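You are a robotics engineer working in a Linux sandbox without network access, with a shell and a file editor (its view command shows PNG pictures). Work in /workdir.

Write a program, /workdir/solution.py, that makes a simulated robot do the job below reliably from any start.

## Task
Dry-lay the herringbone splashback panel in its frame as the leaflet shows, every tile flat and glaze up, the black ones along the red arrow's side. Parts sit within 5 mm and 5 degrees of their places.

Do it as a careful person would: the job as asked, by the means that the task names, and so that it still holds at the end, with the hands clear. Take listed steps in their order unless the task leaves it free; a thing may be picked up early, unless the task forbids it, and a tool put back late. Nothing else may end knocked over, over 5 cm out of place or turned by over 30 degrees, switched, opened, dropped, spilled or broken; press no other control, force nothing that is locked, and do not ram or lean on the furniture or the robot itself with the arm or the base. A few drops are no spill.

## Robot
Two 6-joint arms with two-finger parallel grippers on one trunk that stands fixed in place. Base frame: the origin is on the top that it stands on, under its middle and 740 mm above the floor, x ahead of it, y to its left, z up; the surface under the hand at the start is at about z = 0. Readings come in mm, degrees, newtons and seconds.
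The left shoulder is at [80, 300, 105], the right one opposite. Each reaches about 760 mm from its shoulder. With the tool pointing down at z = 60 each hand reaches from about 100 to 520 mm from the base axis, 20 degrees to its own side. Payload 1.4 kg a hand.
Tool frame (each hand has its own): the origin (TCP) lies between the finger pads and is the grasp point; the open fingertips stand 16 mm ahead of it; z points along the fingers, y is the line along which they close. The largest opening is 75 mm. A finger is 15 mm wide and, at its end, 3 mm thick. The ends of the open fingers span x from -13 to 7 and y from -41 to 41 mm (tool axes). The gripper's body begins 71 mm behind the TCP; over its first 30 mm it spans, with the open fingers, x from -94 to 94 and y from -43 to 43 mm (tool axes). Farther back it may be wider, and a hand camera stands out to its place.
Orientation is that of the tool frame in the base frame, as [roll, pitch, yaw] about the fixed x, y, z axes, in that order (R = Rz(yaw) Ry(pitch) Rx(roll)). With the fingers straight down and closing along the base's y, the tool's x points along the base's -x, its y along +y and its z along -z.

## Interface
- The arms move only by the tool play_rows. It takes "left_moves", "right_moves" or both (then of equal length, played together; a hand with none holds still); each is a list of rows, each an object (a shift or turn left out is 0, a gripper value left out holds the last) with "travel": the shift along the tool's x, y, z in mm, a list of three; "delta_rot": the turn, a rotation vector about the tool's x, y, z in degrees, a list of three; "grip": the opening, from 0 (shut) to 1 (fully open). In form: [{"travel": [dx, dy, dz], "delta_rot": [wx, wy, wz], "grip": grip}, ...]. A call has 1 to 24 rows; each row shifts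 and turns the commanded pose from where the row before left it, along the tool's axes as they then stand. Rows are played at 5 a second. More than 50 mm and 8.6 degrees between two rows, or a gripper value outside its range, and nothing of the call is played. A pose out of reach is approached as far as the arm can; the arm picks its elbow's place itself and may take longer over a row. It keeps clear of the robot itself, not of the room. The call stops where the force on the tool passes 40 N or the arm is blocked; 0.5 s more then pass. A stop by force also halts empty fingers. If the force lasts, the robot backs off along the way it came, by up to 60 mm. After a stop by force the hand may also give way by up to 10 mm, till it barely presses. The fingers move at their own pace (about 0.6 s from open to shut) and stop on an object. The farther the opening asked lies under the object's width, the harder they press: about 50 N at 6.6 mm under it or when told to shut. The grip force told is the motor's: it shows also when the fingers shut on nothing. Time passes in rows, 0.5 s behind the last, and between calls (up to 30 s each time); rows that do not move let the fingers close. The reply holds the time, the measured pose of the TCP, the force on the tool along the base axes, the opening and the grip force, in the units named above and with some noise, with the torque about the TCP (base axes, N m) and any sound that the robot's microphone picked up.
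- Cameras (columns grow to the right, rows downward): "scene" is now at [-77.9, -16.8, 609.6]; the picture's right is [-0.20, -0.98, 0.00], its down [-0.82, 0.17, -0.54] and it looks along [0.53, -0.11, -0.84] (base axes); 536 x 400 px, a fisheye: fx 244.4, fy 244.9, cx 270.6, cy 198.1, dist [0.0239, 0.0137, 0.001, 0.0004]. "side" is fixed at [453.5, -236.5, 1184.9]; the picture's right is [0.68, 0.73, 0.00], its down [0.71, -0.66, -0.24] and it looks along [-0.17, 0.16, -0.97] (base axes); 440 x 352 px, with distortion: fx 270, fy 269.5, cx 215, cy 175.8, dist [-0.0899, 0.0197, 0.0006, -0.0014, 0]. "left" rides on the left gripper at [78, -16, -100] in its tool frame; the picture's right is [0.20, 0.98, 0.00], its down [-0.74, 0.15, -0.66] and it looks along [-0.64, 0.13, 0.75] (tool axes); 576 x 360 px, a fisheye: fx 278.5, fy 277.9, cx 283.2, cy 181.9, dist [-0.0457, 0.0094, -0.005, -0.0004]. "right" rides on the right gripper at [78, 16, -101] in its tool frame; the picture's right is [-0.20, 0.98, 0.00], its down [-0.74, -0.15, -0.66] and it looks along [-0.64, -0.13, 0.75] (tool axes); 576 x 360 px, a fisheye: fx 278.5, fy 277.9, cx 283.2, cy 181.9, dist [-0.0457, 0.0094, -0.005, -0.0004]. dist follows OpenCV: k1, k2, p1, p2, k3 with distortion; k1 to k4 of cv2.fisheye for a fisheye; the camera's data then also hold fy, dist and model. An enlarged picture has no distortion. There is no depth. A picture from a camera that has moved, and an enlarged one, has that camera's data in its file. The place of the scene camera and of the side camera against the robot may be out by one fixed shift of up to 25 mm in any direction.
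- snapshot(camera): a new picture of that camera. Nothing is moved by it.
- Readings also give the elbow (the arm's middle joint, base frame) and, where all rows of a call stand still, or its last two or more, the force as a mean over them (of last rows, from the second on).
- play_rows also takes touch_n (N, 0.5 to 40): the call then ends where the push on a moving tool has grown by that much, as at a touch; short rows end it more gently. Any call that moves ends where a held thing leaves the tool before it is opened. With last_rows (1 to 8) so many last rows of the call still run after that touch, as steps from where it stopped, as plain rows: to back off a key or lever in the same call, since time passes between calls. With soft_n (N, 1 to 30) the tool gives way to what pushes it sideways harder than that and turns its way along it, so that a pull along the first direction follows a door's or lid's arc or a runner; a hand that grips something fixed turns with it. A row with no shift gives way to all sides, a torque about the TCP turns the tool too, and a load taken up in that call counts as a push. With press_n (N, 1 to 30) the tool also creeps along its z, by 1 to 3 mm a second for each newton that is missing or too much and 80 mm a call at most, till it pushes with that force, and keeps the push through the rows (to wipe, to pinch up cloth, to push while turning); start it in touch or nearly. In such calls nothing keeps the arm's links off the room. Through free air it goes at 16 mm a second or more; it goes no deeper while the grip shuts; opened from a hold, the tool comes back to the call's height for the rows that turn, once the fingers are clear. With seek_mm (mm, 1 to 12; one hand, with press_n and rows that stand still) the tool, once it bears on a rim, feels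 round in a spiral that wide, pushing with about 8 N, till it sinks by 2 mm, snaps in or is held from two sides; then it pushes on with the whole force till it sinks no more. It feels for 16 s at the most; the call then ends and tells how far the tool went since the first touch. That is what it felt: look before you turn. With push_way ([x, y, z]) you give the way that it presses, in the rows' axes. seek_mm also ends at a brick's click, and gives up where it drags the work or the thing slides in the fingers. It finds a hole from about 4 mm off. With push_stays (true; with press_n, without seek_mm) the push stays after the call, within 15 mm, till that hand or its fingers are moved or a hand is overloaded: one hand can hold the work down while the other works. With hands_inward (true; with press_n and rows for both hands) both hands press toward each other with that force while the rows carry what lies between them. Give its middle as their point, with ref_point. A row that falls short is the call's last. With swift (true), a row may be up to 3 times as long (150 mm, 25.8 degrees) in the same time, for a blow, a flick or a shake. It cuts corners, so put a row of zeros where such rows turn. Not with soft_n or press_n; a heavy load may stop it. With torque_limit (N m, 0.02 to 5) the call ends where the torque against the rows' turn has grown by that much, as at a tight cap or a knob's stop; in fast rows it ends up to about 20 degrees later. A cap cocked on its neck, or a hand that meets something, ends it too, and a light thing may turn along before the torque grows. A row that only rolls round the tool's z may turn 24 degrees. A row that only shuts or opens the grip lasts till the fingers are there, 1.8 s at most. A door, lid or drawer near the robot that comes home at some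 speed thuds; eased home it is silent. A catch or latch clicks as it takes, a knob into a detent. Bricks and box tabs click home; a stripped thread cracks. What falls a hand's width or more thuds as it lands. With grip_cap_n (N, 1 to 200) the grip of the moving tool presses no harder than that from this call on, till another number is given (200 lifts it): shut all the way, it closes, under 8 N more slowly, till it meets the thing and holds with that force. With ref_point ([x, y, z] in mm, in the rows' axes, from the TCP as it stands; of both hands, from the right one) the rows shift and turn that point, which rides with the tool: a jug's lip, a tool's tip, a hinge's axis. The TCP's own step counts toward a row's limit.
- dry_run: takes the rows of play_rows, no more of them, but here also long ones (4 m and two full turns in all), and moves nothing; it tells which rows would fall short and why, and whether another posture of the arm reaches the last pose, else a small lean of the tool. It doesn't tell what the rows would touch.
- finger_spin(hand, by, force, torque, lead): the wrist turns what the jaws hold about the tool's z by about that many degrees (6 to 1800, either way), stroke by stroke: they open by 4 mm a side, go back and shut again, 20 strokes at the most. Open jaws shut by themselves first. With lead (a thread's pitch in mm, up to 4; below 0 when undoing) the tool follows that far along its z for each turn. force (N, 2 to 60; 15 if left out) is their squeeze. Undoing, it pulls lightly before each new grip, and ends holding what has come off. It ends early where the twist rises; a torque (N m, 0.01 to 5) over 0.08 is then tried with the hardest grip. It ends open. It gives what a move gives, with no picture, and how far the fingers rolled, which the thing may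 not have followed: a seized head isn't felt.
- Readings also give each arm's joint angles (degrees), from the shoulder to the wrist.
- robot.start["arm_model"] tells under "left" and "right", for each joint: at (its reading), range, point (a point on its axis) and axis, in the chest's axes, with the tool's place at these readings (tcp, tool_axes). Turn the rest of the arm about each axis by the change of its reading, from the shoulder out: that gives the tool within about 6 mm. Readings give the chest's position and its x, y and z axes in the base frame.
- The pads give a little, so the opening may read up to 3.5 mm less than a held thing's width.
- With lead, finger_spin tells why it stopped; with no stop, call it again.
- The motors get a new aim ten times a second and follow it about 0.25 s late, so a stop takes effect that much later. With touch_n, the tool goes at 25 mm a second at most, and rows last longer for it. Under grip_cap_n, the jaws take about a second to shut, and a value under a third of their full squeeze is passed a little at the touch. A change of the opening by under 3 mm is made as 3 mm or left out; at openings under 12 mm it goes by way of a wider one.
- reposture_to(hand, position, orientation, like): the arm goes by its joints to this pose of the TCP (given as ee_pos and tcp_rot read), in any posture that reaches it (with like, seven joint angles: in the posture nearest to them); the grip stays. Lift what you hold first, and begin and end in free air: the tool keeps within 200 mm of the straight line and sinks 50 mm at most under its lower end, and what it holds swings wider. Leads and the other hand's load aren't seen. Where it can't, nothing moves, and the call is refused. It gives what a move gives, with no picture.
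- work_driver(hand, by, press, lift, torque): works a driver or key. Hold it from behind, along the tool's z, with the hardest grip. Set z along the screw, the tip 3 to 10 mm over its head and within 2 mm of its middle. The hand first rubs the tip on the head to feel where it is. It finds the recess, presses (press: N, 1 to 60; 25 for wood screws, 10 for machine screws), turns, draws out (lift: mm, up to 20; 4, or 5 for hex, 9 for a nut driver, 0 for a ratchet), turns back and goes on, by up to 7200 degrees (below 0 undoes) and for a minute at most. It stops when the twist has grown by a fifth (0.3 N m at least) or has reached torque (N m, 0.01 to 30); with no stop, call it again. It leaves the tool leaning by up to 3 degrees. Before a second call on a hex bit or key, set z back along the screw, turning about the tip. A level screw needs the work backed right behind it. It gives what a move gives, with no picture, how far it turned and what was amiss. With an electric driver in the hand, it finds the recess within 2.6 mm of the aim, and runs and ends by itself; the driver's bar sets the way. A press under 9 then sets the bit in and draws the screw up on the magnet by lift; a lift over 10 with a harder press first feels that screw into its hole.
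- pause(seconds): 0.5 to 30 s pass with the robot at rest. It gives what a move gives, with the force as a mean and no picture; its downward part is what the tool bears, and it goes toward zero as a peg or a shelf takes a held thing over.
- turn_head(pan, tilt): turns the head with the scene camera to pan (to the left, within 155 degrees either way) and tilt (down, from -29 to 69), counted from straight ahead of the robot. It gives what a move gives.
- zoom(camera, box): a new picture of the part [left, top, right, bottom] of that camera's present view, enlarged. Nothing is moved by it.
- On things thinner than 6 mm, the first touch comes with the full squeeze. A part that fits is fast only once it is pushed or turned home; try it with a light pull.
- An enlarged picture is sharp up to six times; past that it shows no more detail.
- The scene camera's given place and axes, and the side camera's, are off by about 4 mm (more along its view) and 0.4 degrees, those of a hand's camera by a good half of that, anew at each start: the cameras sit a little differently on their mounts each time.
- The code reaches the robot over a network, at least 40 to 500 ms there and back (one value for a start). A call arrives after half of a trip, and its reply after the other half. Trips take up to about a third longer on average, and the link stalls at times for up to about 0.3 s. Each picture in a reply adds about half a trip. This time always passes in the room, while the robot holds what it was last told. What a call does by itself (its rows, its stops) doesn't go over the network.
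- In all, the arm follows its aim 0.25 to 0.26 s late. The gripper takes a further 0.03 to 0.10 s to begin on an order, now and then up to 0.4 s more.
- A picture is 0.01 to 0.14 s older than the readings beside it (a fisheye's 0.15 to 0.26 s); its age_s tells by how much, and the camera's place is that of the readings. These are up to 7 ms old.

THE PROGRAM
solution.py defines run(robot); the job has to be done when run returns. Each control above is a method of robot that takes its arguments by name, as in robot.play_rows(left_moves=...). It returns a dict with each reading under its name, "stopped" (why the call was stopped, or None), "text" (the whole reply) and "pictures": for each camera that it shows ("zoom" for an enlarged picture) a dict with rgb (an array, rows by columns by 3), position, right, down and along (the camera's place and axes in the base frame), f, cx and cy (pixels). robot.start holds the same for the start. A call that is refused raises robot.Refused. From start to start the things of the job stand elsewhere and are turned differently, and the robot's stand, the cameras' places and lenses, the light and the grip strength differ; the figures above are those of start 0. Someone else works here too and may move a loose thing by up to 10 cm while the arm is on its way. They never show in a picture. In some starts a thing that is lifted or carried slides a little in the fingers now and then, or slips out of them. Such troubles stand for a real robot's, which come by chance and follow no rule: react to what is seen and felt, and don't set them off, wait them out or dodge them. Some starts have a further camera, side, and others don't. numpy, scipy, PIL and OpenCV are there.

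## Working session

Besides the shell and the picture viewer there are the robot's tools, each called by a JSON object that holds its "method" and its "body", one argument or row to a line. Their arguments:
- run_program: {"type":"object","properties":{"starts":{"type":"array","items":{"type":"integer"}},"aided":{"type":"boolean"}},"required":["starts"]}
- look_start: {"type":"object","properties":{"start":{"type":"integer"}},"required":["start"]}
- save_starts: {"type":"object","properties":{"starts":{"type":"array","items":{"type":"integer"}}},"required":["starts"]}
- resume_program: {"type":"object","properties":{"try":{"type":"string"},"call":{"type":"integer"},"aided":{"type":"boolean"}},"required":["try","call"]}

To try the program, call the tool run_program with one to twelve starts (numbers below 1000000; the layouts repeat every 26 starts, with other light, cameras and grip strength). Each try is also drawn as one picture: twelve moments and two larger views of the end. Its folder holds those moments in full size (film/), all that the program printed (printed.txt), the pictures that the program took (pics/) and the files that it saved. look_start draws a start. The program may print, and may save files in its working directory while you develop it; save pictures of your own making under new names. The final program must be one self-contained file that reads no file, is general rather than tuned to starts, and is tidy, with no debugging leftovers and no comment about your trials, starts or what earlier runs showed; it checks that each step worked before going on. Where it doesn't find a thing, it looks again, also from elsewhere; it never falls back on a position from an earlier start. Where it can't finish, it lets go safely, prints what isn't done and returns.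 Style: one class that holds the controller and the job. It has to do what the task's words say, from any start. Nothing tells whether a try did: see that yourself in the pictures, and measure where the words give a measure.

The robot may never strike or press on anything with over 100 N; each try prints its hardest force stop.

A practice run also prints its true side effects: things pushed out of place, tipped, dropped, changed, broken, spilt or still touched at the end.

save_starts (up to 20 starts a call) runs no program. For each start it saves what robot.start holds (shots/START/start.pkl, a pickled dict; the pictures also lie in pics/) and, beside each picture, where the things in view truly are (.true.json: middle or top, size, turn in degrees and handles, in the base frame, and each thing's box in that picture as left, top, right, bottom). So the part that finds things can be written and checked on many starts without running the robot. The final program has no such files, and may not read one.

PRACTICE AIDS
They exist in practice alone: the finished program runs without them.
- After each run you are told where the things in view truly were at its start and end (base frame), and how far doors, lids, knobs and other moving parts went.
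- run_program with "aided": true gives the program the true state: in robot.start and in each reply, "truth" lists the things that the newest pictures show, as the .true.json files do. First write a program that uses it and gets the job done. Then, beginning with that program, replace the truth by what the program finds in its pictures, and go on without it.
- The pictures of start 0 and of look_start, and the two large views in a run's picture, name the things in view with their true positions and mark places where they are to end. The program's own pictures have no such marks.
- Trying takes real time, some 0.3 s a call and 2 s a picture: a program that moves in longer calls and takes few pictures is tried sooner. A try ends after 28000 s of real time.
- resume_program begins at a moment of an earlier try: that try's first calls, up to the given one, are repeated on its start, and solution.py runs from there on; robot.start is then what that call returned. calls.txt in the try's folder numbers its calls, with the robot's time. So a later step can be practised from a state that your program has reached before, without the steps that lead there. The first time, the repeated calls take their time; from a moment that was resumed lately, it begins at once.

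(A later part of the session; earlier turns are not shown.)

```bash
cd /workdir && ls && wc -l src/*.py && cat src/a_head.py src/b_motion.py
```

```text
ba.py
build.sh
core.py
dbg.py
dev_survey.py
kin.py
m1.py
m2.py
meas.py
montage.py
pics
reach.py
runs
shots
simplan.py
solution.py
src
start0
t1.py
t2.pkl
t2.py
t3.py
t4.py
t5.py
t6.py
t7.py
t8.py
tile.py
util.py
vis.py
  190 src/a_head.py
  238 src/b_motion.py
  308 src/c_vision.py
  224 src/d_map.py
  150 src/e_plan.py
  234 src/f_job.py
 1344 total
"""Dry-lays the herringbone splashback panel in its frame, tile by tile in the leaflet's order.

The scene camera maps the bench. Every pick and every placing is then guided by the hand's own camera,
which fits the outlines of the tiles and of the frame and so also learns the arm's error.
Lengths are in mm. Poses are 4 x 4 matrices; a "change" is a shift and a rotation vector in the outer axes.
A step that fails raises RuntimeError, after which the bench is looked over again.
"""
import itertools
import math
from types import SimpleNamespace as Record

import cv2
import numpy as np
from scipy.linalg import block_diag
from scipy.spatial.transform import Rotation

# Tiles: length, width and height. A tile's origin is the middle of its underside, its x runs along its length.
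TILE = {'white': (103, 51, 12), 'green': (103, 51, 12), 'blue': (51, 51, 12), 'black': (103, 21, 16)}
# Their glaze: half length, half width, height of its lower edge, radius of its upper edge.
GLAZE = {'white': (50.6, 24.65, 5.4, 0.6), 'green': (50.6, 24.65, 5.4, 0.6),
         'blue': (24.65, 24.65, 5.4, 0.6), 'black': (50.5, 10.85, 6.9, 6.4)}

# The frame: its origin is on the bench under its middle, its x points to the red arrow.
OPENING = np.array([115.0, 156.0])
BATTEN, BOARD, BATTEN_TOP = 20.0, 9.8, 15.8
MODULE, PENCIL_ROW = 52.0, 22.0

# The leaflet's steps: kind, first column (from the left), first row (from the black row, which is -1), columns, rows.
LEAFLET = [
    [('black', 0, -1, 2, 1), ('black', 2, -1, 2, 1), ('black', 4, -1, 2, 1)],
    [('blue', 0, 0, 1, 1), ('white', 0, 1, 1, 2), ('white', 1, 0, 1, 2), ('blue', 2, 0, 1, 1)],
    [('green', 3, 0, 2, 1), ('green', 2, 1, 2, 1), ('green', 1, 2, 2, 1), ('green', 0, 3, 2, 1)],
    [('white', 3, 2, 1, 2), ('white', 4, 1, 1, 2), ('white', 5, 0, 1, 2)],
    [('blue', 2, 3, 1, 1), ('blue', 5, 2, 1, 1), ('green', 4, 3, 2, 1)],
]

# The arm: swing, shoulder, elbow, wrist pitch, wrist tilt, roll.
SHOULDER_OUT, UPPER_ARM, FOREARM, WRIST_LINK = 20.0, 264.0, math.hypot(245, 60), 74.0
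FOREARM_BEND = math.atan2(60, 245)
WRIST_IN_TOOL = np.array([-44.0, 0.0, -166.3])
JOINT_LOW = np.radians([-140, -80, 27, -83, -80, -112])
JOINT_HIGH = np.radians([140, 112, 170, 85, 80, 112])

# The hand, in tool axes; a finger's y counts from its pad.
FULL_OPENING = 75.0
TIP_AHEAD, TIP_HALF_LENGTH, TIP_THICKNESS = 16.0, 7.0, 3.6
TIP_CORNER = np.array([7.2, 1.8, 16.0])
FINGER_HULLS = [np.array([[x, y, z] for x, y, z in part], float) for part in (
    [(8, -.5, 16), (8, 3.5, 16), (-9, -.5, 16), (-9, 3.5, 16), (9, -.5, 0), (9, 7, 0), (-17, -.5, 0), (-17, 7, 0)],
    [(9, -.5, 0), (9, 7, 0), (-17, -.5, 0), (10, -.5, -52), (8, 28, -48), (-60, -.5, -52), (8, 28, -70), (-60, 28, -70)])]
BODY_HULL = np.array(list(itertools.product((3, -94), (-46, 46), (-68, -100))), float)
HAND_BALLS = np.array([[0, 38, 4, 10], [0, -38, 4, 10], [-25, 0, -20, 10], [0, 52, -58, 14], [0, -52, -58, 14],
                       [-52, 52, -58, 14], [-52, -52, -58, 14], [-75, 30, -86, 18], [-75, -30, -86, 18],
                       [78, 0, -100, 18], [-44, 0, -125, 34]], float)
MAST = (np.array([0.0, 0.0, 0.0]), np.array([-100.0, 0.0, 480.0]), 35.0)

# The corners of the bench's map, which has cells of 2 mm.
MAP_LOW, MAP_HIGH = np.array([-300, -1000]), np.array([860, 1000])

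WOOD = np.array([165.0, 126.0, 86.0])
LEANS = (0, 10, -10, 20, -20, 30, 38)
GRIP_DEPTH = {'white': 4.5, 'green': 4.5, 'blue': 4.5, 'black': 8.0}
HOVER = 42.0
UP = np.array([0.0, 0.0, 1.0])
CUBE = np.array(list(itertools.product((-1, 1), repeat=3)), float)


def make_pose(rotation, position=(0, 0, 0)):
    pose = np.eye(4)
    pose[:3, :3], pose[:3, 3] = rotation, position
    return pose


def shift(x, y, z=0.0):
    return make_pose(np.eye(3), (x, y, z))


def turn(axis, degrees):
    return make_pose(cv2.Rodrigues(np.eye(3)['xyz'.index(axis)] * math.radians(degrees))[0])


def flat(x, y, yaw, z=0.0):
    return shift(x, y, z) @ turn('z', yaw)


def inverse(pose):
    return make_pose(pose[:3, :3].T, -pose[:3, :3].T @ pose[:3, 3])


def transform(pose, points):
    return np.asarray(points, float) @ pose[:3, :3].T + pose[:3, 3]


def moved(pose, change):
    change = np.asarray(change, float)
    return make_pose(cv2.Rodrigues(change[3:])[0] @ pose[:3, :3], pose[:3, 3] + change[:3])


def change_between(start, end):
    return np.r_[end[:3, 3] - start[:3, 3], Rotation.from_matrix(end[:3, :3] @ start[:3, :3].T).as_rotvec()]


def size_of(change):
    """How far a change moves the ends of a tile."""
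    return math.hypot(np.linalg.norm(change[:3]), 45 * np.linalg.norm(change[3:]))


def yaw_of(pose):
    """The direction that is square to the pose's y, in degrees: a tile's length, or the way a hand faces."""
    return math.degrees(math.atan2(-pose[0, 1], pose[1, 1]))


def tilt_of(pose):
    return math.degrees(math.acos(min(1.0, pose[2, 2])))


def wrapped(degrees, period=360):
    return (degrees + period / 2) % period - period / 2


def spread(across, up, tilt, yaw):
    """Standard deviations of a change, from mm and degrees."""
    return np.array([across, across, up, *np.radians([tilt, tilt, yaw])])


def rectangle(pose, length, width, z=0.0):
    return transform(pose, np.array([[1, 1, 0], [-1, 1, 0], [-1, -1, 0], [1, -1, 0]]) * [length / 2, width / 2, 0] + z * UP)


def gap(one, other):
    """Room between two convex outlines seen from above; below zero where they overlap."""
    sides = np.vstack([np.roll(outline[:, :2], 1, 0) - outline[:, :2] for outline in (one, other)])
    normals = sides[:, ::-1] * [1, -1] / (np.linalg.norm(sides, axis=1, keepdims=True) + 1e-9)
    a, b = one[:, :2] @ normals.T, other[:, :2] @ normals.T
    return max((a.min(0) - b.max(0)).max(), (b.min(0) - a.max(0)).max())


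def distance_to_segment(points, start, end):
    along = np.clip((points - start) @ (end - start) / np.sum((end - start) ** 2), 0, 1)
    return np.linalg.norm(points - start - along[:, None] * (end - start), axis=1)


def ramp(values, low, high):
    return np.clip((values - low) / (high - low), 0, 1)


# How well the pose of a thing is known before a look, along its own axes.
FIXED = spread(0.01, 0.01, 0.002, 0.002)
LOOSE = spread(4, 0.1, 0.1, 2)
LAID = spread(1.2, 0.1, 0.1, 0.8)
HELD = np.array([5, 0.8, 3, *np.radians([1.5, 5, 1.2])])
ASKEW = spread(4, 6, 8, 4)


class Tiler:
    """The controller of both arms and the job that it does."""

    def __init__(self, robot):
        self.robot = robot
        self.arms = [self.make_arm('left', 1), self.make_arm('right', -1)]
        self.take_readings(robot.start)
        for arm in self.arms:
            arm.command = arm.reading
            arm.mount = inverse(arm.reading) @ self.camera_pose(robot.start['pictures'][arm.name])
            arm.lens = arm.mount
        self.scene_pose = self.camera_pose(robot.start['pictures']['scene'])
        self.scene_correction = np.eye(4)
        self.frame = None
        self.bench = None
        self.tiles = []
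        self.slots = [self.make_slot(*entry) for step in LEAFLET for entry in step]

    def make_arm(self, name, side):
        start = self.robot.start
        base = np.array(start['chest position'], float)
        base[:2] += start['arm_model'][name]['point'][0][:2]
        # The error's parts: six joint offsets, four sags, the base's shift, and what is left at the present pose.
        doubt = np.r_[np.radians([1, 1, 1, 2.5, 2.5, 2.5, 0.7, 0.7, 0.7, 0.7]), 14, 14, 1.5, spread(2, 1.5, 0.9, 0.9)]
        return Record(name=name, side=side, base=base, reading=None, command=None, width=None, held=None, hold=None,
                      error=np.zeros(19), doubt=np.diag(doubt ** 2), calibrated=False)

    @staticmethod
    def make_slot(kind, column, row, columns, rows):
        """A tile's place in the frame. The aim leaves a little room at the battens that are met last."""
        x = OPENING[0] - (PENCIL_ROW / 2 if row < 0 else PENCIL_ROW + MODULE * (row + rows / 2))
        y = OPENING[1] - MODULE * (column + columns / 2)
        yaw = 90 if columns > rows else 0
        spare = {(3, 2): 1.2, (4, 1): 0.6}.get((column, row), 0.0)
        return Record(kind=kind, place=flat(x, y, yaw, BOARD), tile=None, done=False, name=f'{kind} tile (column {column + 1}, row {row + 2})',
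                      aim=flat(x + 0.006 * (OPENING[0] - x) + 0.1, 0.994 * y - spare, yaw, BOARD))

    # ---------------------------------------------------------------- kinematics

    @staticmethod
    def posture(arm, tool):
        """Joint angles and joint places for a tool pose, as near as the arm can stretch."""
        wrist = tool[:3, 3] + tool[:3, :3] @ WRIST_IN_TOOL
        swing = math.atan2(wrist[1] - arm.base[1], wrist[0] - arm.base[0])
        out, across = np.array([math.cos(swing), math.sin(swing), 0]), np.array([-math.sin(swing), math.cos(swing), 0])
        pitch = math.atan2(out @ tool[:3, 2], tool[2, 2]) % (2 * math.pi)
        sideways = across @ tool[:3, :3]
        shoulder = arm.base + SHOULDER_OUT * out
        hinge = wrist - WRIST_LINK * (math.sin(pitch) * out + math.cos(pitch) * UP)
        ahead, above = (hinge - shoulder) @ out, hinge[2] - shoulder[2]
        bend = math.acos(max(-1, min(1, (ahead ** 2 + above ** 2 - UPPER_ARM ** 2 - FOREARM ** 2) / (2 * UPPER_ARM * FOREARM))))
        lift = math.atan2(ahead, above) - math.atan2(FOREARM * math.sin(bend), UPPER_ARM + FOREARM * math.cos(bend))
        elbow = shoulder + UPPER_ARM * (math.sin(lift) * out + math.cos(lift) * UP)
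        angles = np.array([swing, lift, bend + FOREARM_BEND, pitch - lift - bend - FOREARM_BEND,
                           -math.asin(max(-1, min(1, sideways[2]))), math.atan2(sideways[0], sideways[1])])
        return Record(angles=angles, pitch=pitch, out=out, across=across, chain=np.array([shoulder, elbow, hinge, wrist]))

    def error_map(self, arm, tool):
        """The matrix that turns the parts of the arm's error into a change of the tool's pose."""
        posture = self.posture(arm, tool)
        shoulder, elbow, hinge, wrist = posture.chain
        tilt_axis = math.cos(posture.pitch) * posture.out - math.sin(posture.pitch) * UP
        axes = np.array([UP, posture.across, posture.across, posture.across, tilt_axis, tool[:3, 2]])
        levers = tool[:3, 3] - np.array([arm.base, shoulder, elbow, hinge, wrist, wrist])
        joints = np.vstack([np.cross(axes, levers).T, axes.T])
        loads = [(wrist - shoulder) @ posture.out / 400, (wrist - elbow) @ posture.out / 250,
                 math.sin(posture.pitch), math.sin(posture.angles[4])]
        return np.hstack([joints, joints[:, 1:5] * loads, np.eye(6)[:, :3], np.eye(6)])

    def true_pose(self, arm, reading=None):
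        reading = arm.reading if reading is None else reading
        return moved(reading, self.error_map(arm, reading) @ arm.error)

    def reading_for(self, arm, tool):
        reading = tool
        for _ in range(3):
            reading = moved(tool, -self.error_map(arm, reading) @ arm.error)
        return reading

    def learn_error(self, arm, reading, change, covariance):
        """Kalman update from a picture which moved the tool's estimate by this change."""
        to_pose = self.error_map(arm, reading)
        before = to_pose @ arm.doubt @ to_pose.T
        gain = arm.doubt @ to_pose.T @ np.linalg.inv(before)
        arm.error = arm.error + gain @ change
        arm.doubt = arm.doubt - gain @ (before - covariance) @ gain.T
        arm.doubt[13:, 13:] += np.diag(spread(0.5, 0.4, 0.25, 0.25) ** 2)

    def take_readings(self, reply):
        for arm in self.arms:
            reading = make_pose(Rotation.from_euler('xyz', reply[arm.name + '_tcp_rot'], degrees=True).as_matrix(),
                                reply[arm.name + '_ee_pos'])
            if arm.reading is not None:
                way = change_between(arm.reading, reading)
                kept = np.r_[np.ones(13), np.full(6, math.exp(-np.linalg.norm(way[:3]) / 250 - np.linalg.norm(way[3:]) / 1.2))]
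                arm.error = arm.error * kept
                arm.doubt = arm.doubt * np.outer(kept, kept)
                arm.doubt[13:, 13:] += np.diag(spread(2, 1.5, 0.9, 0.9) ** 2) * (1 - kept[-1] ** 2)
            arm.reading, arm.width = reading, reply[arm.name + '_width']

    def within_reach(self, arm, tool, margin=0.0):
        """Whether the arm can take this pose without touching the robot, the bench or the leaflet."""
        own = tool.copy()
        own[:3, 3] -= arm.error[10:13]
        posture = self.posture(arm, own)
        angles = posture.angles - arm.error[:6] * [1, 1, 0, 1, 1, 1]
        if (angles < JOINT_LOW + math.radians(margin)).any() or (angles > JOINT_HIGH - math.radians(margin)).any():
            return False
        shoulder, elbow, hinge, wrist = posture.chain
        hand, radii = transform(own, HAND_BALLS[:, :3]), HAND_BALLS[:, 3]
        if (hand[2:, 2] - radii[2:]).min() < 17:
            return False
        if arm.held is not None:
            hand = np.vstack([hand, rectangle(own @ arm.hold, *TILE[arm.held.kind][:2])])
            radii = np.r_[radii, [5] * 4]
        for start, end, radius in ((arm.base * [1, 1, 0], arm.base, 50), (shoulder, elbow, 30)):
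            if (distance_to_segment(hand, start, end) < radii + radius).any():
                return False
        balls = np.vstack([hand, wrist, hinge, (hinge + elbow) / 2, elbow])
        radii = np.r_[radii, 38, 40, 35, 40]
        other = self.other(arm)
        for start, end, radius in (MAST, (other.base * [1, 1, 0], other.base, 65)):
            if (distance_to_segment(balls, start, end) < radii + radius).any():
                return False
        if self.bench is None:
            return True
        under_leaning_leaflet = balls + arm.error[10:13] - 0.2 * balls[:, 2:] * self.frame.pose[:3, 0]
        return bool((self.bench.to_leaflet[self.cells(under_leaning_leaflet)] > radii + 7).all()
                    and (self.bench.top[self.cells(tool[:3, 3])] or np.linalg.norm(own[:2, 3] - arm.base[:2]) < 270))

    @staticmethod
    def cells(points):
        cells = (np.clip(points[..., :2], MAP_LOW, MAP_HIGH - 2) - MAP_LOW).astype(int) // 2
        return cells[..., 0], cells[..., 1]

    def other(self, arm):
        return self.arms[arm is self.arms[0]]

    @staticmethod
    def about_base(arm, swing, radius, z, facing=0.0, lean=0.0):
        """A tool pose in the arm's own terms; a positive lean points the fingers the way the hand faces."""
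        return flat(*arm.base[:2], swing) @ flat(radius, 0, facing, z) @ turn('y', 180 - lean)

    def route(self, arm, start, goal):
        """Poses that lead round the arm's base from start to goal, drawing in on the way where needed."""
        def terms(tool):
            x, y = tool[:2, 3] - arm.base[:2]
            swing = math.degrees(math.atan2(y, x))
            rest = change_between(turn('y', 180), turn('z', -yaw_of(tool)) @ tool)[3:]
            return np.r_[swing, math.hypot(x, y), tool[2, 3], wrapped(yaw_of(tool) - swing), np.degrees(rest)]

        def leg(a, b):
            way = np.abs(b - a)
            length = math.hypot(math.radians(way[0]) * max(a[1], b[1]), way[1], way[2])
            count = math.ceil(max(length / 32, (abs(b[0] - a[0] + b[3] - a[3]) + way[4:].sum()) / 7, way[3] / 10, way[0] / 7, 1))
            return [flat(*arm.base[:2], c[0]) @ flat(c[1], 0, c[3], c[2]) @ moved(turn('y', 180), np.r_[0, 0, 0, np.radians(c[4:])])
                    for c in np.linspace(a, b, count + 1)[1:]]

        first, last = terms(start), terms(goal)
        choices = [[first, last]]
        for radius in (max(first[1], last[1]), min(first[1], last[1]), 400, 330, 260, 200):
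            for upright in (False, True) if arm.held is None else (False,):
                stops = [np.r_[end[0], radius, end[2:4], end[4:] * (not upright)] for end in (first, last)]
                choices.append([first, *stops, last])
        best, fewest = None, math.inf
        for stops in choices:
            poses = [pose for a, b in zip(stops, stops[1:]) if np.abs(a - b).max() > 0.01 for pose in leg(a, b)] or [goal]
            faults = sum(not self.within_reach(arm, pose, -2) for pose in poses)
            if faults < fewest:
                best, fewest = poses, faults
            if faults == 0:
                break
        if fewest > 2:
            raise RuntimeError(f'no free way for the {arm.name} arm')
        return best

    # ---------------------------------------------------------------- moving

    def play(self, arm, commands, opening=None):
        """Sends the arm through these commanded poses; tells whether it got through them all."""
        for first in range(0, len(commands), 24):
            rows = []
            for command in commands[first:first + 24]:
                row = change_between(np.eye(4), inverse(arm.command) @ command)
                rows.append({'travel': row[:3].tolist(), 'delta_rot': np.degrees(row[3:]).tolist()})
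                if opening is not None:
                    rows[-1]['grip'] = min(1.0, opening / FULL_OPENING)
                arm.command = command
            try:
                reply = self.robot.play_rows(**{arm.name + '_moves': rows})
            except self.robot.Refused as refusal:
                arm.command = arm.reading
                raise RuntimeError(f'a move was refused: {refusal}')
            self.take_readings(reply)
            through = not reply['stopped'] and not any('out of reach' in key for key in reply)
            if not through:
                arm.command = arm.reading
            if arm.held is not None and opening is None and arm.width < TILE[arm.held.kind][1] - 6:
                self.let_go(arm).lost = True
                raise RuntimeError('the tile slipped out of the fingers')
            if not through:
                return False
        return True

    def move_by(self, arm, change, step=15.0, opening=None):
        """A straight move of the command, in rows of about this length."""
        change = np.asarray(change, float)
        count = math.ceil(max(np.linalg.norm(change[:3]) / step, np.linalg.norm(change[3:]) / 0.08, 1))
        return self.play(arm, [moved(arm.command, change * (i + 1) / count) for i in range(count)], opening)

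    def move_to(self, arm, goal, step=15.0, opening=None):
        """A straight move through free air."""
        done = self.move_by(arm, change_between(arm.command, self.reading_for(arm, goal)), step, opening)
        if size_of(change_between(arm.command, arm.reading)) > 7:
            arm.command = arm.reading
        return done

    def travel(self, arm, goal, opening=None):
        """A longer move through free air, with the other arm out of the way."""
        for _ in range(3):
            poses = self.route(arm, self.true_pose(arm), goal)
            commands = [self.reading_for(arm, pose) for pose in poses]
            lead = change_between(arm.command, commands[0])
            if np.linalg.norm(lead[:3]) > 45 or np.linalg.norm(lead[3:]) > 0.14:
                commands.insert(0, moved(arm.command, lead / 2))
            self.play(arm, commands + commands[-1:], opening)
            miss = size_of(change_between(self.true_pose(arm), goal))
            if miss > 7:
                arm.command = arm.reading
            if miss < 14:
                return
        raise RuntimeError(f'the {arm.name} arm did not get where it was sent')

    def settle(self, arm, goal, tolerance=0.6, step=4.0, lead=7.0, tries=9):
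        """Creeps up on a pose by the readings. The command leads by so much at most, which limits the push."""
        for attempt in range(tries):
            miss = change_between(self.true_pose(arm), goal)
            if size_of(miss) < tolerance:
                return True
            ahead = change_between(arm.reading, moved(arm.command, miss * (1.0 if attempt == 0 else 0.75)))
            if attempt:
                ahead[:3] = np.clip(ahead[:3], -lead, lead)
                ahead[3:] = np.clip(ahead[3:], -0.05, 0.05)
            self.move_by(arm, change_between(arm.command, moved(arm.reading, ahead)), step)
        return size_of(change_between(self.true_pose(arm), goal)) < tolerance

    def set_opening(self, arm, opening):
        self.play(arm, [arm.command], opening)

    @staticmethod
    def raised(arm, tool, height):
        """The pose so far above; once clear of the tiles it also draws in, as the arm reaches less far higher up."""
        out = tool[:2, 3] - arm.base[:2]
        radius = np.linalg.norm(out)
        return shift(*(-out / radius * 0.4 * max(0.0, height - 22) * ramp(radius, 380, 460)), height) @ tool

    def rise(self, arm):
        """Up to the height at which the hand and its load pass over everything."""
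        tool = self.true_pose(arm)
        missing = HOVER + TIP_AHEAD + 8 - tool[2, 3]
        if missing > 6:
            self.move_by(arm, [0, 0, min(missing, 20), 0, 0, 0], 7)
            self.move_to(arm, self.raised(arm, tool, missing))

    def park(self, arm, swing=68.0):
        goal = self.about_base(arm, arm.side * swing, 200, 110)
        if size_of(change_between(self.true_pose(arm), goal)) > 30:
            self.rise(arm)
            self.travel(arm, goal)

    @staticmethod
    def let_go(arm):
        tile, arm.held = arm.held, None
        return tile
```

```bash
cd /workdir && cat src/c_vision.py
```

```text
    # ---------------------------------------------------------------- pictures

    @staticmethod
    def camera_pose(picture):
        u, _, vt = np.linalg.svd(np.array([picture['right'], picture['down'], picture['along']], float).T)
        return make_pose(u @ vt, picture['position'])

    def zoom(self, camera, box):
        picture = self.robot.zoom(camera=camera, box=[float(edge) for edge in box])['pictures']['zoom']
        return Record(rgb=self.balanced(np.asarray(picture['rgb'], np.float32)), f=picture['f'], centre=np.array([picture['cx'], picture['cy']]),
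                      pose=self.camera_pose(picture), covered=np.zeros(np.shape(picture['rgb'])[:2], np.uint8))

    @staticmethod
    def balanced(rgb):
        """Takes out a camera's brightness and colour cast, by giving the wood its usual colour."""
        sample = np.log(rgb[::4, ::4].reshape(-1, 3) + 1)
        warm, cool = sample[:, 0] - sample[:, 1], sample[:, 2] - sample[:, 1]
        wood = sample[(warm - cool > 0.48) & (warm > 0.13) & (warm < 0.45) & (sample[:, 1] > 4.2)]
        if len(wood) < 300:
            return rgb
        gain = np.log(WOOD / WOOD[1]) - np.median(wood - wood[:, 1:2], 0) + math.log(WOOD[1]) - np.median(wood[:, 1])
        return rgb * np.float32(np.exp(gain))

    @staticmethod
    def pixels(view, points):
        local = transform(inverse(view.pose), points)
        return view.centre + view.f * local[..., :2] / np.maximum(local[..., 2:], 1.0)

    @staticmethod
    def in_sight(view, pixels):
        height, width = view.covered.shape
        x, y = np.clip(pixels[..., 0], 0, width - 1).astype(int), np.clip(pixels[..., 1], 0, height - 1).astype(int)
        return (x > 2) & (y > 2) & (x < width - 3) & (y < height - 3) & (view.covered[y, x] == 0)

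    def cover(self, view, points):
        """Marks the part of the picture that this convex piece of the robot takes up."""
        hull = cv2.convexHull(np.clip(self.pixels(view, points), -5000, 5000).round().astype(np.int32))
        cv2.fillConvexPoly(view.covered, hull, 1)
        cv2.polylines(view.covered, [hull], True, 1, 5)

    def hand_view(self, arm, box=(100, 0, 476, 250)):
        view = self.zoom(arm.name, box)
        view.reading = view.pose @ inverse(arm.mount)
        view.tool = self.true_pose(arm, view.reading)
        view.pose = view.tool @ arm.lens
        for hull, side in itertools.product(FINGER_HULLS, (1, -1)):
            self.cover(view, transform(view.tool, (hull + [0, arm.width / 2, 0]) * [1, side, 1]))
        self.cover(view, transform(view.tool, BODY_HULL))
        return view

    def box_round(self, camera, point, half):
        """A box in a fisheye's picture round this point, which is given in the camera's axes."""
        picture = self.robot.start['pictures'][camera]
        aside = math.hypot(*point[:2]) + 1e-6
        angle = math.atan2(aside, point[2])
        angle *= 1 + sum(k * angle ** (2 * i + 2) for i, k in enumerate(picture['dist']))
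        height, width = np.shape(picture['rgb'])[:2]
        middle = np.array([picture['cx'], picture['cy']]) + picture['f'] * angle * point[:2] / aside
        middle = np.clip(middle, half, [width - half, height - half])
        return np.r_[middle - half, middle + half]

    def scene_view(self, point, half=95):
        """An enlarged picture from the scene camera round this point of the bench."""
        view = self.zoom('scene', self.box_round('scene', transform(inverse(self.scene_correction @ self.scene_pose), point), half))
        view.pose = self.scene_correction @ view.pose
        for arm in self.arms:
            chain = np.vstack([arm.base * [1, 1, 0], self.posture(arm, arm.reading).chain]) + arm.error[10:13]
            for start, end in zip(chain, chain[1:]):
                self.cover(view, np.vstack([start + 30 * CUBE, end + 30 * CUBE]))
            hand = transform(self.true_pose(arm), HAND_BALLS[:, :3])[:, None] + 0.7 * HAND_BALLS[:, 3, None, None] * CUBE
            self.cover(view, np.vstack([*hand, chain[-1] + 30 * CUBE]))
        self.cover(view, np.vstack([MAST[0] + 30 * CUBE, MAST[1] + 8 * CUBE]))
        return view

    def find_fingertips(self, arm):
        """Where the hand's camera truly sits against the fingers, from the tips of the open fingers; None if unclear."""
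        view = self.zoom(arm.name, self.box_round(arm.name, transform(inverse(arm.mount), TIP_CORNER * [1, 0, 1]), 125))
        view.pose = arm.mount
        brightness = cv2.GaussianBlur(view.rgb.max(-1), (0, 0), 0.8)
        normal_matrix, pull = np.zeros((3, 3)), np.zeros(3)
        rays = []
        for side in (1, -1):
            tip = (TIP_CORNER + [0, arm.width / 2, 0]) * [1, side, 1]
            x, y = self.pixels(view, tip).astype(int)
            root_x, root_y = self.pixels(view, tip + [-6, 4 * side, -22]).astype(int)
            finger = np.median(brightness[root_y - 6:root_y + 7, root_x - 6:root_x + 7])
            behind = np.median(brightness[y - 40:y - 15, x - 20:x + 21])
            labels = cv2.connectedComponents((brightness < (finger + behind) / 2).astype(np.uint8)[y - 40:root_y + 1, x - 45:x + 46])[1]
            rows, columns = np.nonzero(labels == np.bincount(labels[-8:].ravel(), minlength=2)[1:].argmax() + 1)
            if behind < 1.4 * finger or not len(rows) or rows.min() == 0:
                return None
            found = np.array([x - 45 + columns[rows <= rows.min() + 3].mean(), y - 40.5 + rows.min()])
            ray = arm.mount[:3, :3] @ np.r_[(found - view.centre) / view.f, 1]
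            rays.append((np.eye(3) - np.outer(ray, ray) / (ray @ ray), tip))
            normal_matrix += rays[-1][0]
            pull += rays[-1][0] @ tip
        place = np.linalg.solve(normal_matrix, pull)
        fits = all(np.linalg.norm(across @ (tip - place)) < 0.7 for across, tip in rays)
        return place if fits and np.linalg.norm(place - arm.mount[:3, 3]) < 11 else None

    # ---------------------------------------------------------------- coarse search in a view from above

    def from_above(self, views, low, high, z):
        """Colour classes on a level plane, in cells of 2 mm from its corner low to its corner high."""
        x, y = np.meshgrid(np.arange(low[0], high[0], 2.0), np.arange(low[1], high[1], 2.0), indexing='ij')
        points = np.stack([x, y, np.full_like(x, z)], -1)
        rgb, rank = np.zeros(points.shape, np.float32), np.zeros(x.shape)
        for view in views:
            pixels = self.pixels(view, points)
            own_rank = self.in_sight(view, pixels) / (1 + np.abs(pixels - len(view.rgb) / 2).max(-1))
            better = own_rank > rank
            rgb[better] = cv2.remap(cv2.blur(view.rgb, (2, 2)), pixels.astype(np.float32) + 0.5, None, cv2.INTER_LINEAR)[better]
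            rank[better] = own_rank[better]
        seen = rank > 0
        red, green, blue = (np.log(rgb + 8) - np.log(WOOD + 8)).transpose(2, 0, 1)
        warm, cool = red - green, blue - green
        thing = ramp(cool - warm, 0.18, 0.36) * seen
        classes = {'thing': thing, 'wood': seen - thing, 'red': ramp(warm, 0.25, 0.45) * seen,
                   'green': ramp(-warm - cool, 0.02, 0.16) * thing, 'blue': ramp(cool, 0.46, 0.58) * ramp(-warm, 0.35, 0.48) * thing}
        neutral = np.clip(thing - classes['green'] - classes['blue'], 0, 1)
        classes.update(black=neutral * ramp(-green, 0.35, 0.8), white=neutral * ramp(green, -0.2, 0.3))
        return Record(low=np.asarray(low[:2], float), seen=seen, **{name: np.float32(values) for name, values in classes.items()})

    @staticmethod
    def stencil(size, yaw, inner, outer):
        """Weights for the band between two distances from a rectangle's outline (below zero: inside it)."""
        cells = np.arange(-(half := int(math.hypot(*np.add(size, 2 * max(outer, 0))) / 4) + 1), half + 1) * 2.0
        c, s = math.cos(math.radians(yaw)), math.sin(math.radians(yaw))
        distance = np.maximum(np.abs(c * cells[:, None] + s * cells) - size[0] / 2, np.abs(c * cells - s * cells[:, None]) - size[1] / 2)
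        weights = (ramp(distance, inner - 1, inner + 1) * ramp(-distance, -outer - 1, 1 - outer)).astype(np.float32)
        return weights / weights.sum()

    def match(self, plan, size, yaws, inside, around, inside_band=(-99, -2), around_band=(5, 13), apart=24):
        """Places (score, x, y, yaw), best first, where a rectangle of one class lies within a band of another."""
        best, best_yaw = np.full(inside.shape, -9, np.float32), np.zeros(inside.shape)
        for yaw in yaws:
            score = sum(cv2.filter2D(2 * values - plan.seen, -1, self.stencil(size, yaw, *band), borderType=cv2.BORDER_CONSTANT)
                        for values, band in ((inside, inside_band), (around, around_band))) / 2
            best_yaw[score > best] = yaw
            best = np.maximum(best, score)
        rows, columns = np.nonzero((best == cv2.dilate(best, np.ones((apart // 2 | 1,) * 2, np.uint8))) & (best > 0.1))
        return sorted(((best[i, j], *(plan.low + [2 * i, 2 * j]), best_yaw[i, j]) for i, j in zip(rows, columns)), reverse=True)

    def share(self, plan, values, pose, length, width):
        """The mean of a class over a rectangle."""
        along, across = np.meshgrid(np.linspace(-length / 2, length / 2, 25), np.linspace(-width / 2, width / 2, 13))
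        cells = (transform(pose, np.stack([along, across, 0 * along], -1))[..., 1::-1] - plan.low[::-1]) / 2
        return float(cv2.remap(np.float32(values), np.float32(cells), None, cv2.INTER_LINEAR).mean())

    def has_colour(self, plan, kind, pose):
        """Highlights may bleach much of a glaze, so a little of its colour tells."""
        shares = {name: self.share(plan, getattr(plan, name), pose, *np.subtract(TILE[kind][:2], 8)) for name in TILE}
        if kind == 'green':
            return shares['green'] > 0.15
        if kind == 'white':
            return shares['green'] <= 0.15 and shares['blue'] + shares['black'] < 0.2
        return shares['green'] < 0.3 and (kind == 'black' or shares['blue'] + shares['white'] > 0.35)

    # ---------------------------------------------------------------- exact fit of outlines

    @staticmethod
    def outline(kind, eye):
        """Edges that an eye at this place in a thing's own axes sees: points, direction, outward normal, signal."""
        def silhouette(normal, out, top, radius):
            ahead, above = eye @ normal - out, eye[2] - top
            return normal * (out - radius + radius * above / math.hypot(ahead, above)) \
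                + UP * (top - radius - radius * ahead / math.hypot(ahead, above))

        edges = []
        for axis, sign in itertools.product((0, 1), (1, -1)):
            normal, direction = sign * np.eye(3)[axis], np.eye(3)[1 - axis]
            if kind == 'frame':
                inner, half = OPENING[axis], OPENING[1 - axis] - 4
                if eye @ normal < inner:
                    lines = [(normal * (inner + 0.5) + UP * BATTEN_TOP, half, -normal, 'batten'),
                             (normal * inner + UP * BOARD, half, -normal, 'wood')]
                else:
                    lines = [(normal * inner + UP * BATTEN_TOP, half, -normal, 'wood')]
                if eye @ normal < inner + BATTEN:
                    lines.append((normal * (inner + BATTEN) + UP * BATTEN_TOP, half + BATTEN, normal, 'batten'))
                else:
                    lines.append((normal * (inner + BATTEN) + UP * BOARD, half + BATTEN, normal, 'wood'))
            else:
                *halves, lower_edge, radius = GLAZE[kind]
                half = halves[1 - axis] - radius - 1.5
                if eye @ normal > halves[axis] and kind == 'black':
                    lines = [(normal * halves[axis] + UP * lower_edge, half, normal, kind)]
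                elif eye @ normal > halves[axis] + 10:
                    lines = [(normal * (halves[axis] - 0.2) + UP * (TILE[kind][2] - 0.3), half, normal, 'top')]
                else:
                    lines = [(silhouette(normal, halves[axis], TILE[kind][2], radius), half, normal, kind)]
            for middle, half, outward, signal in lines:
                count = max(6, int(half / (3 if kind == 'frame' else 2)))
                edges.append((middle + np.linspace(-half, half, count)[:, None] * direction, direction, outward, signal))
        return edges

    @staticmethod
    def solids(kind):
        """A thing as boxes in its own axes: lower and upper corner."""
        if kind != 'frame':
            corner = np.array([*GLAZE[kind][:2], TILE[kind][2]])
            return [(corner * [-1, -1, 0], corner)]
        x, y = OPENING
        return [(np.array([x0, y0, 0]), np.array([x1, y1, BATTEN_TOP])) for x0, y0, x1, y1 in (
            (x, -y - BATTEN, x + BATTEN, y + BATTEN), (-x - BATTEN, -y - BATTEN, -x, y + BATTEN),
            (-x, y, x, y + BATTEN), (-x, -y - BATTEN, x, -y))]

    def find_edges(self, view, things, poses, reach):
        """Looks for the things' edges within this many mm of where these poses put them."""
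        eye, parts = view.pose[:3, 3], []
        for index, (thing, pose) in enumerate(zip(things, poses)):
            on_wood = thing.kind == 'black' and thing.spread[2] < 1 and thing.pose[2, 3] < 3
            for points, direction, outward, signal in self.outline(thing.kind, transform(inverse(pose), eye)):
                signal = 'glaze' if on_wood else signal
                parts.append([points, transform(pose, points)] + [np.repeat([value], len(points), 0) for value in (
                    pose[:3, :3] @ direction, pose[:3, :3] @ outward, signal, index, len(parts))])
        local, points, direction, outward, signal, owner, line = (np.concatenate(column) for column in zip(*parts))
        pixels = self.pixels(view, points)
        along = self.pixels(view, points + direction) - pixels
        along /= np.linalg.norm(along, axis=1, keepdims=True) + 1e-9
        normal = along[:, ::-1] * [-1, 1]
        normal *= np.sign(((self.pixels(view, points + outward) - pixels) * normal).sum(1))[:, None]
        depth = (points - eye) @ view.pose[:3, 2]
        scale = np.hypot(view.f, ((pixels - view.centre) * normal).sum(1)) / np.maximum(depth, 1)
        shown = (depth > 20) & self.in_sight(view, pixels + 3 * normal) & self.in_sight(view, pixels - 3 * normal)
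        for index, (thing, pose) in enumerate(zip(things, poses)):
            start = transform(inverse(pose), points)
            ray = transform(inverse(pose), eye) - start + 1e-9
            for low, high in self.solids(thing.kind):
                near, far = np.sort([(low - 0.6 - start) / ray, (high + 0.6 - start) / ray], 0)
                shown &= (owner == index) | (np.maximum(near.max(1), 0) > far.min(1))
        total = np.bincount(owner, minlength=len(things))
        local, signal, owner, line, pixels, along, normal, scale = (
            column[shown] for column in (local, signal, owner, line, pixels, along, normal, scale))
        edges = Record(local=local, owner=owner, line=line, normal=normal, scale=scale, signal=signal, total=total,
                       pixels=pixels, found=np.zeros(len(owner), bool))
        if len(owner):
            offset, edges.found = self.find_steps(view, pixels, along, normal, signal, np.maximum(2.5, reach * scale))
            edges.pixels = pixels + offset[:, None] * normal
        return edges

    @staticmethod
    def find_steps(view, pixels, along, normal, signal, reach):
        """The strongest fall of each point's colour signal along its normal: its offset, and whether it is clear."""
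        pace = np.maximum(0.5, reach / 20)
        offsets = np.arange(-25, 26) * pace[:, None]
        colours = sum(cv2.remap(view.rgb, np.float32((pixels + k * along)[:, None] + offsets[..., None] * normal[:, None]),
                                None, cv2.INTER_LINEAR, borderMode=cv2.BORDER_REPLICATE) for k in range(-2, 3)) / 5
        red, green, blue = np.log(colours + 12).transpose(2, 0, 1)
        brightest = cv2.morphologyEx(np.maximum(np.maximum(red, green), blue), cv2.MORPH_OPEN, np.ones((1, 7), np.uint8))
        signals = {'green': 1.5 * (green - np.maximum(red, blue)), 'blue': blue - np.maximum(red, green),
                   'white': np.minimum(np.minimum(red, green), blue), 'black': -0.6 * brightest,
                   'top': blue, 'glaze': blue - red, 'wood': red - blue, 'batten': 2 * red}
        values = np.select([(signal == name)[:, None] for name in signals], list(signals.values()))
        fall = np.zeros_like(values)
        fall[:, 5:-5] = (values[:, 2:-8] + values[:, 3:-7] - values[:, 7:-3] - values[:, 8:-2]) / 2
        nearness = np.exp(-0.5 * (offsets / reach[:, None]) ** 2) * (np.abs(offsets) <= reach[:, None])
        row, peak = np.arange(len(pixels)), np.clip((fall * nearness).argmax(1), 5, 45)
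        window = colours[row[:, None], peak[:, None] + np.arange(-4, 5)]
        contrast = window[:, :1] - window[:, -1:]
        inside = np.clip(((window - window[:, -1:]) * contrast).sum(-1) / ((contrast ** 2).sum(-1) + 1e-3), 0, 1)
        return (offsets[row, peak] + (inside.sum(1) - 4.5) * pace,
                (fall[row, peak] > 0.1) & (np.abs(offsets[row, peak]) < reach - pace))

    def fit(self, view, pivot, covariance, things, reaches=(7, 4, 2.5, 1.5, 1.2), start=(0, 0)):
        """Moves the camera (about the pivot) and the things till their outlines lie on the picture's edges.

        Each thing has a kind, a pose and a spread in its own axes; a held tile rides with the camera.
        """
        count = len(things) + 1
        axes = [np.kron(np.eye(2), thing.pose[:3, :3]) for thing in things]
        prior = block_diag(np.linalg.inv(covariance), *(a / thing.spread ** 2 @ a.T for a, thing in zip(axes, things)))
        changes = np.zeros((count, 6))
        changes[0, :2] = start
        seen_from = Record(**vars(view))
        rides = np.array([any(thing is arm.held for arm in self.arms) for thing in things])

        def arrange():
            correction = moved(pivot, changes[0]) @ inverse(pivot)
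            seen_from.pose = correction @ view.pose
            return [(correction if held else np.eye(4)) @ moved(thing.pose, change)
                    for thing, change, held in zip(things, changes[1:], rides)]

        for reach in reaches:
            edges = self.find_edges(seen_from, things, arrange(), reach)
            rows = np.arange(len(edges.owner))[:, None]
            for _ in range(4):
                poses = np.array(arrange())
                origins = poses[edges.owner, :3, 3]
                points = np.einsum('nij,nj->ni', poses[edges.owner, :3, :3], edges.local) + origins
                miss = ((self.pixels(seen_from, points) - edges.pixels) * edges.normal).sum(1) / edges.scale
                local = transform(inverse(seen_from.pose), points)
                slope = np.c_[edges.normal, -(edges.normal * local[:, :2]).sum(1) / local[:, 2]] @ seen_from.pose[:3, :3].T
                slope /= np.linalg.norm(slope, axis=1, keepdims=True)
                jacobian = np.zeros((len(miss), 6 * count))
                jacobian[:, :6] = -np.c_[slope, np.cross(points - pivot[:3, 3] - changes[0, :3], slope)] * ~rides[edges.owner, None]
                jacobian[rows, 6 * edges.owner[:, None] + np.arange(6, 12)] = np.c_[slope, np.cross(points - origins, slope)]
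                noise = 0.3 + 0.3 / edges.scale
                weight = edges.found / noise ** 2 / (1 + (miss / np.maximum(0.8 * noise, reach / 4)) ** 2)
                information = (jacobian.T * weight) @ jacobian + prior
                changes -= np.linalg.solve(information, (jacobian.T * weight) @ miss + prior @ changes.ravel()).reshape(-1, 6)
        edges.miss, edges.agrees = miss, edges.found & (np.abs(miss) < 1.6 * noise)
        shown, agreeing = (np.bincount(edges.owner, weights, len(things)) for weights in (None, edges.agrees))
        doubt = np.linalg.inv(information)
        return Record(change=changes[0], poses=arrange(), camera=seen_from.pose, covariance=doubt[:6, :6], edges=edges,
                      spreads=np.sqrt(np.diag(doubt)).reshape(-1, 6)[1:], agreeing=agreeing,
                      support=agreeing / np.maximum(shown, 1), shown=shown / edges.total)
```

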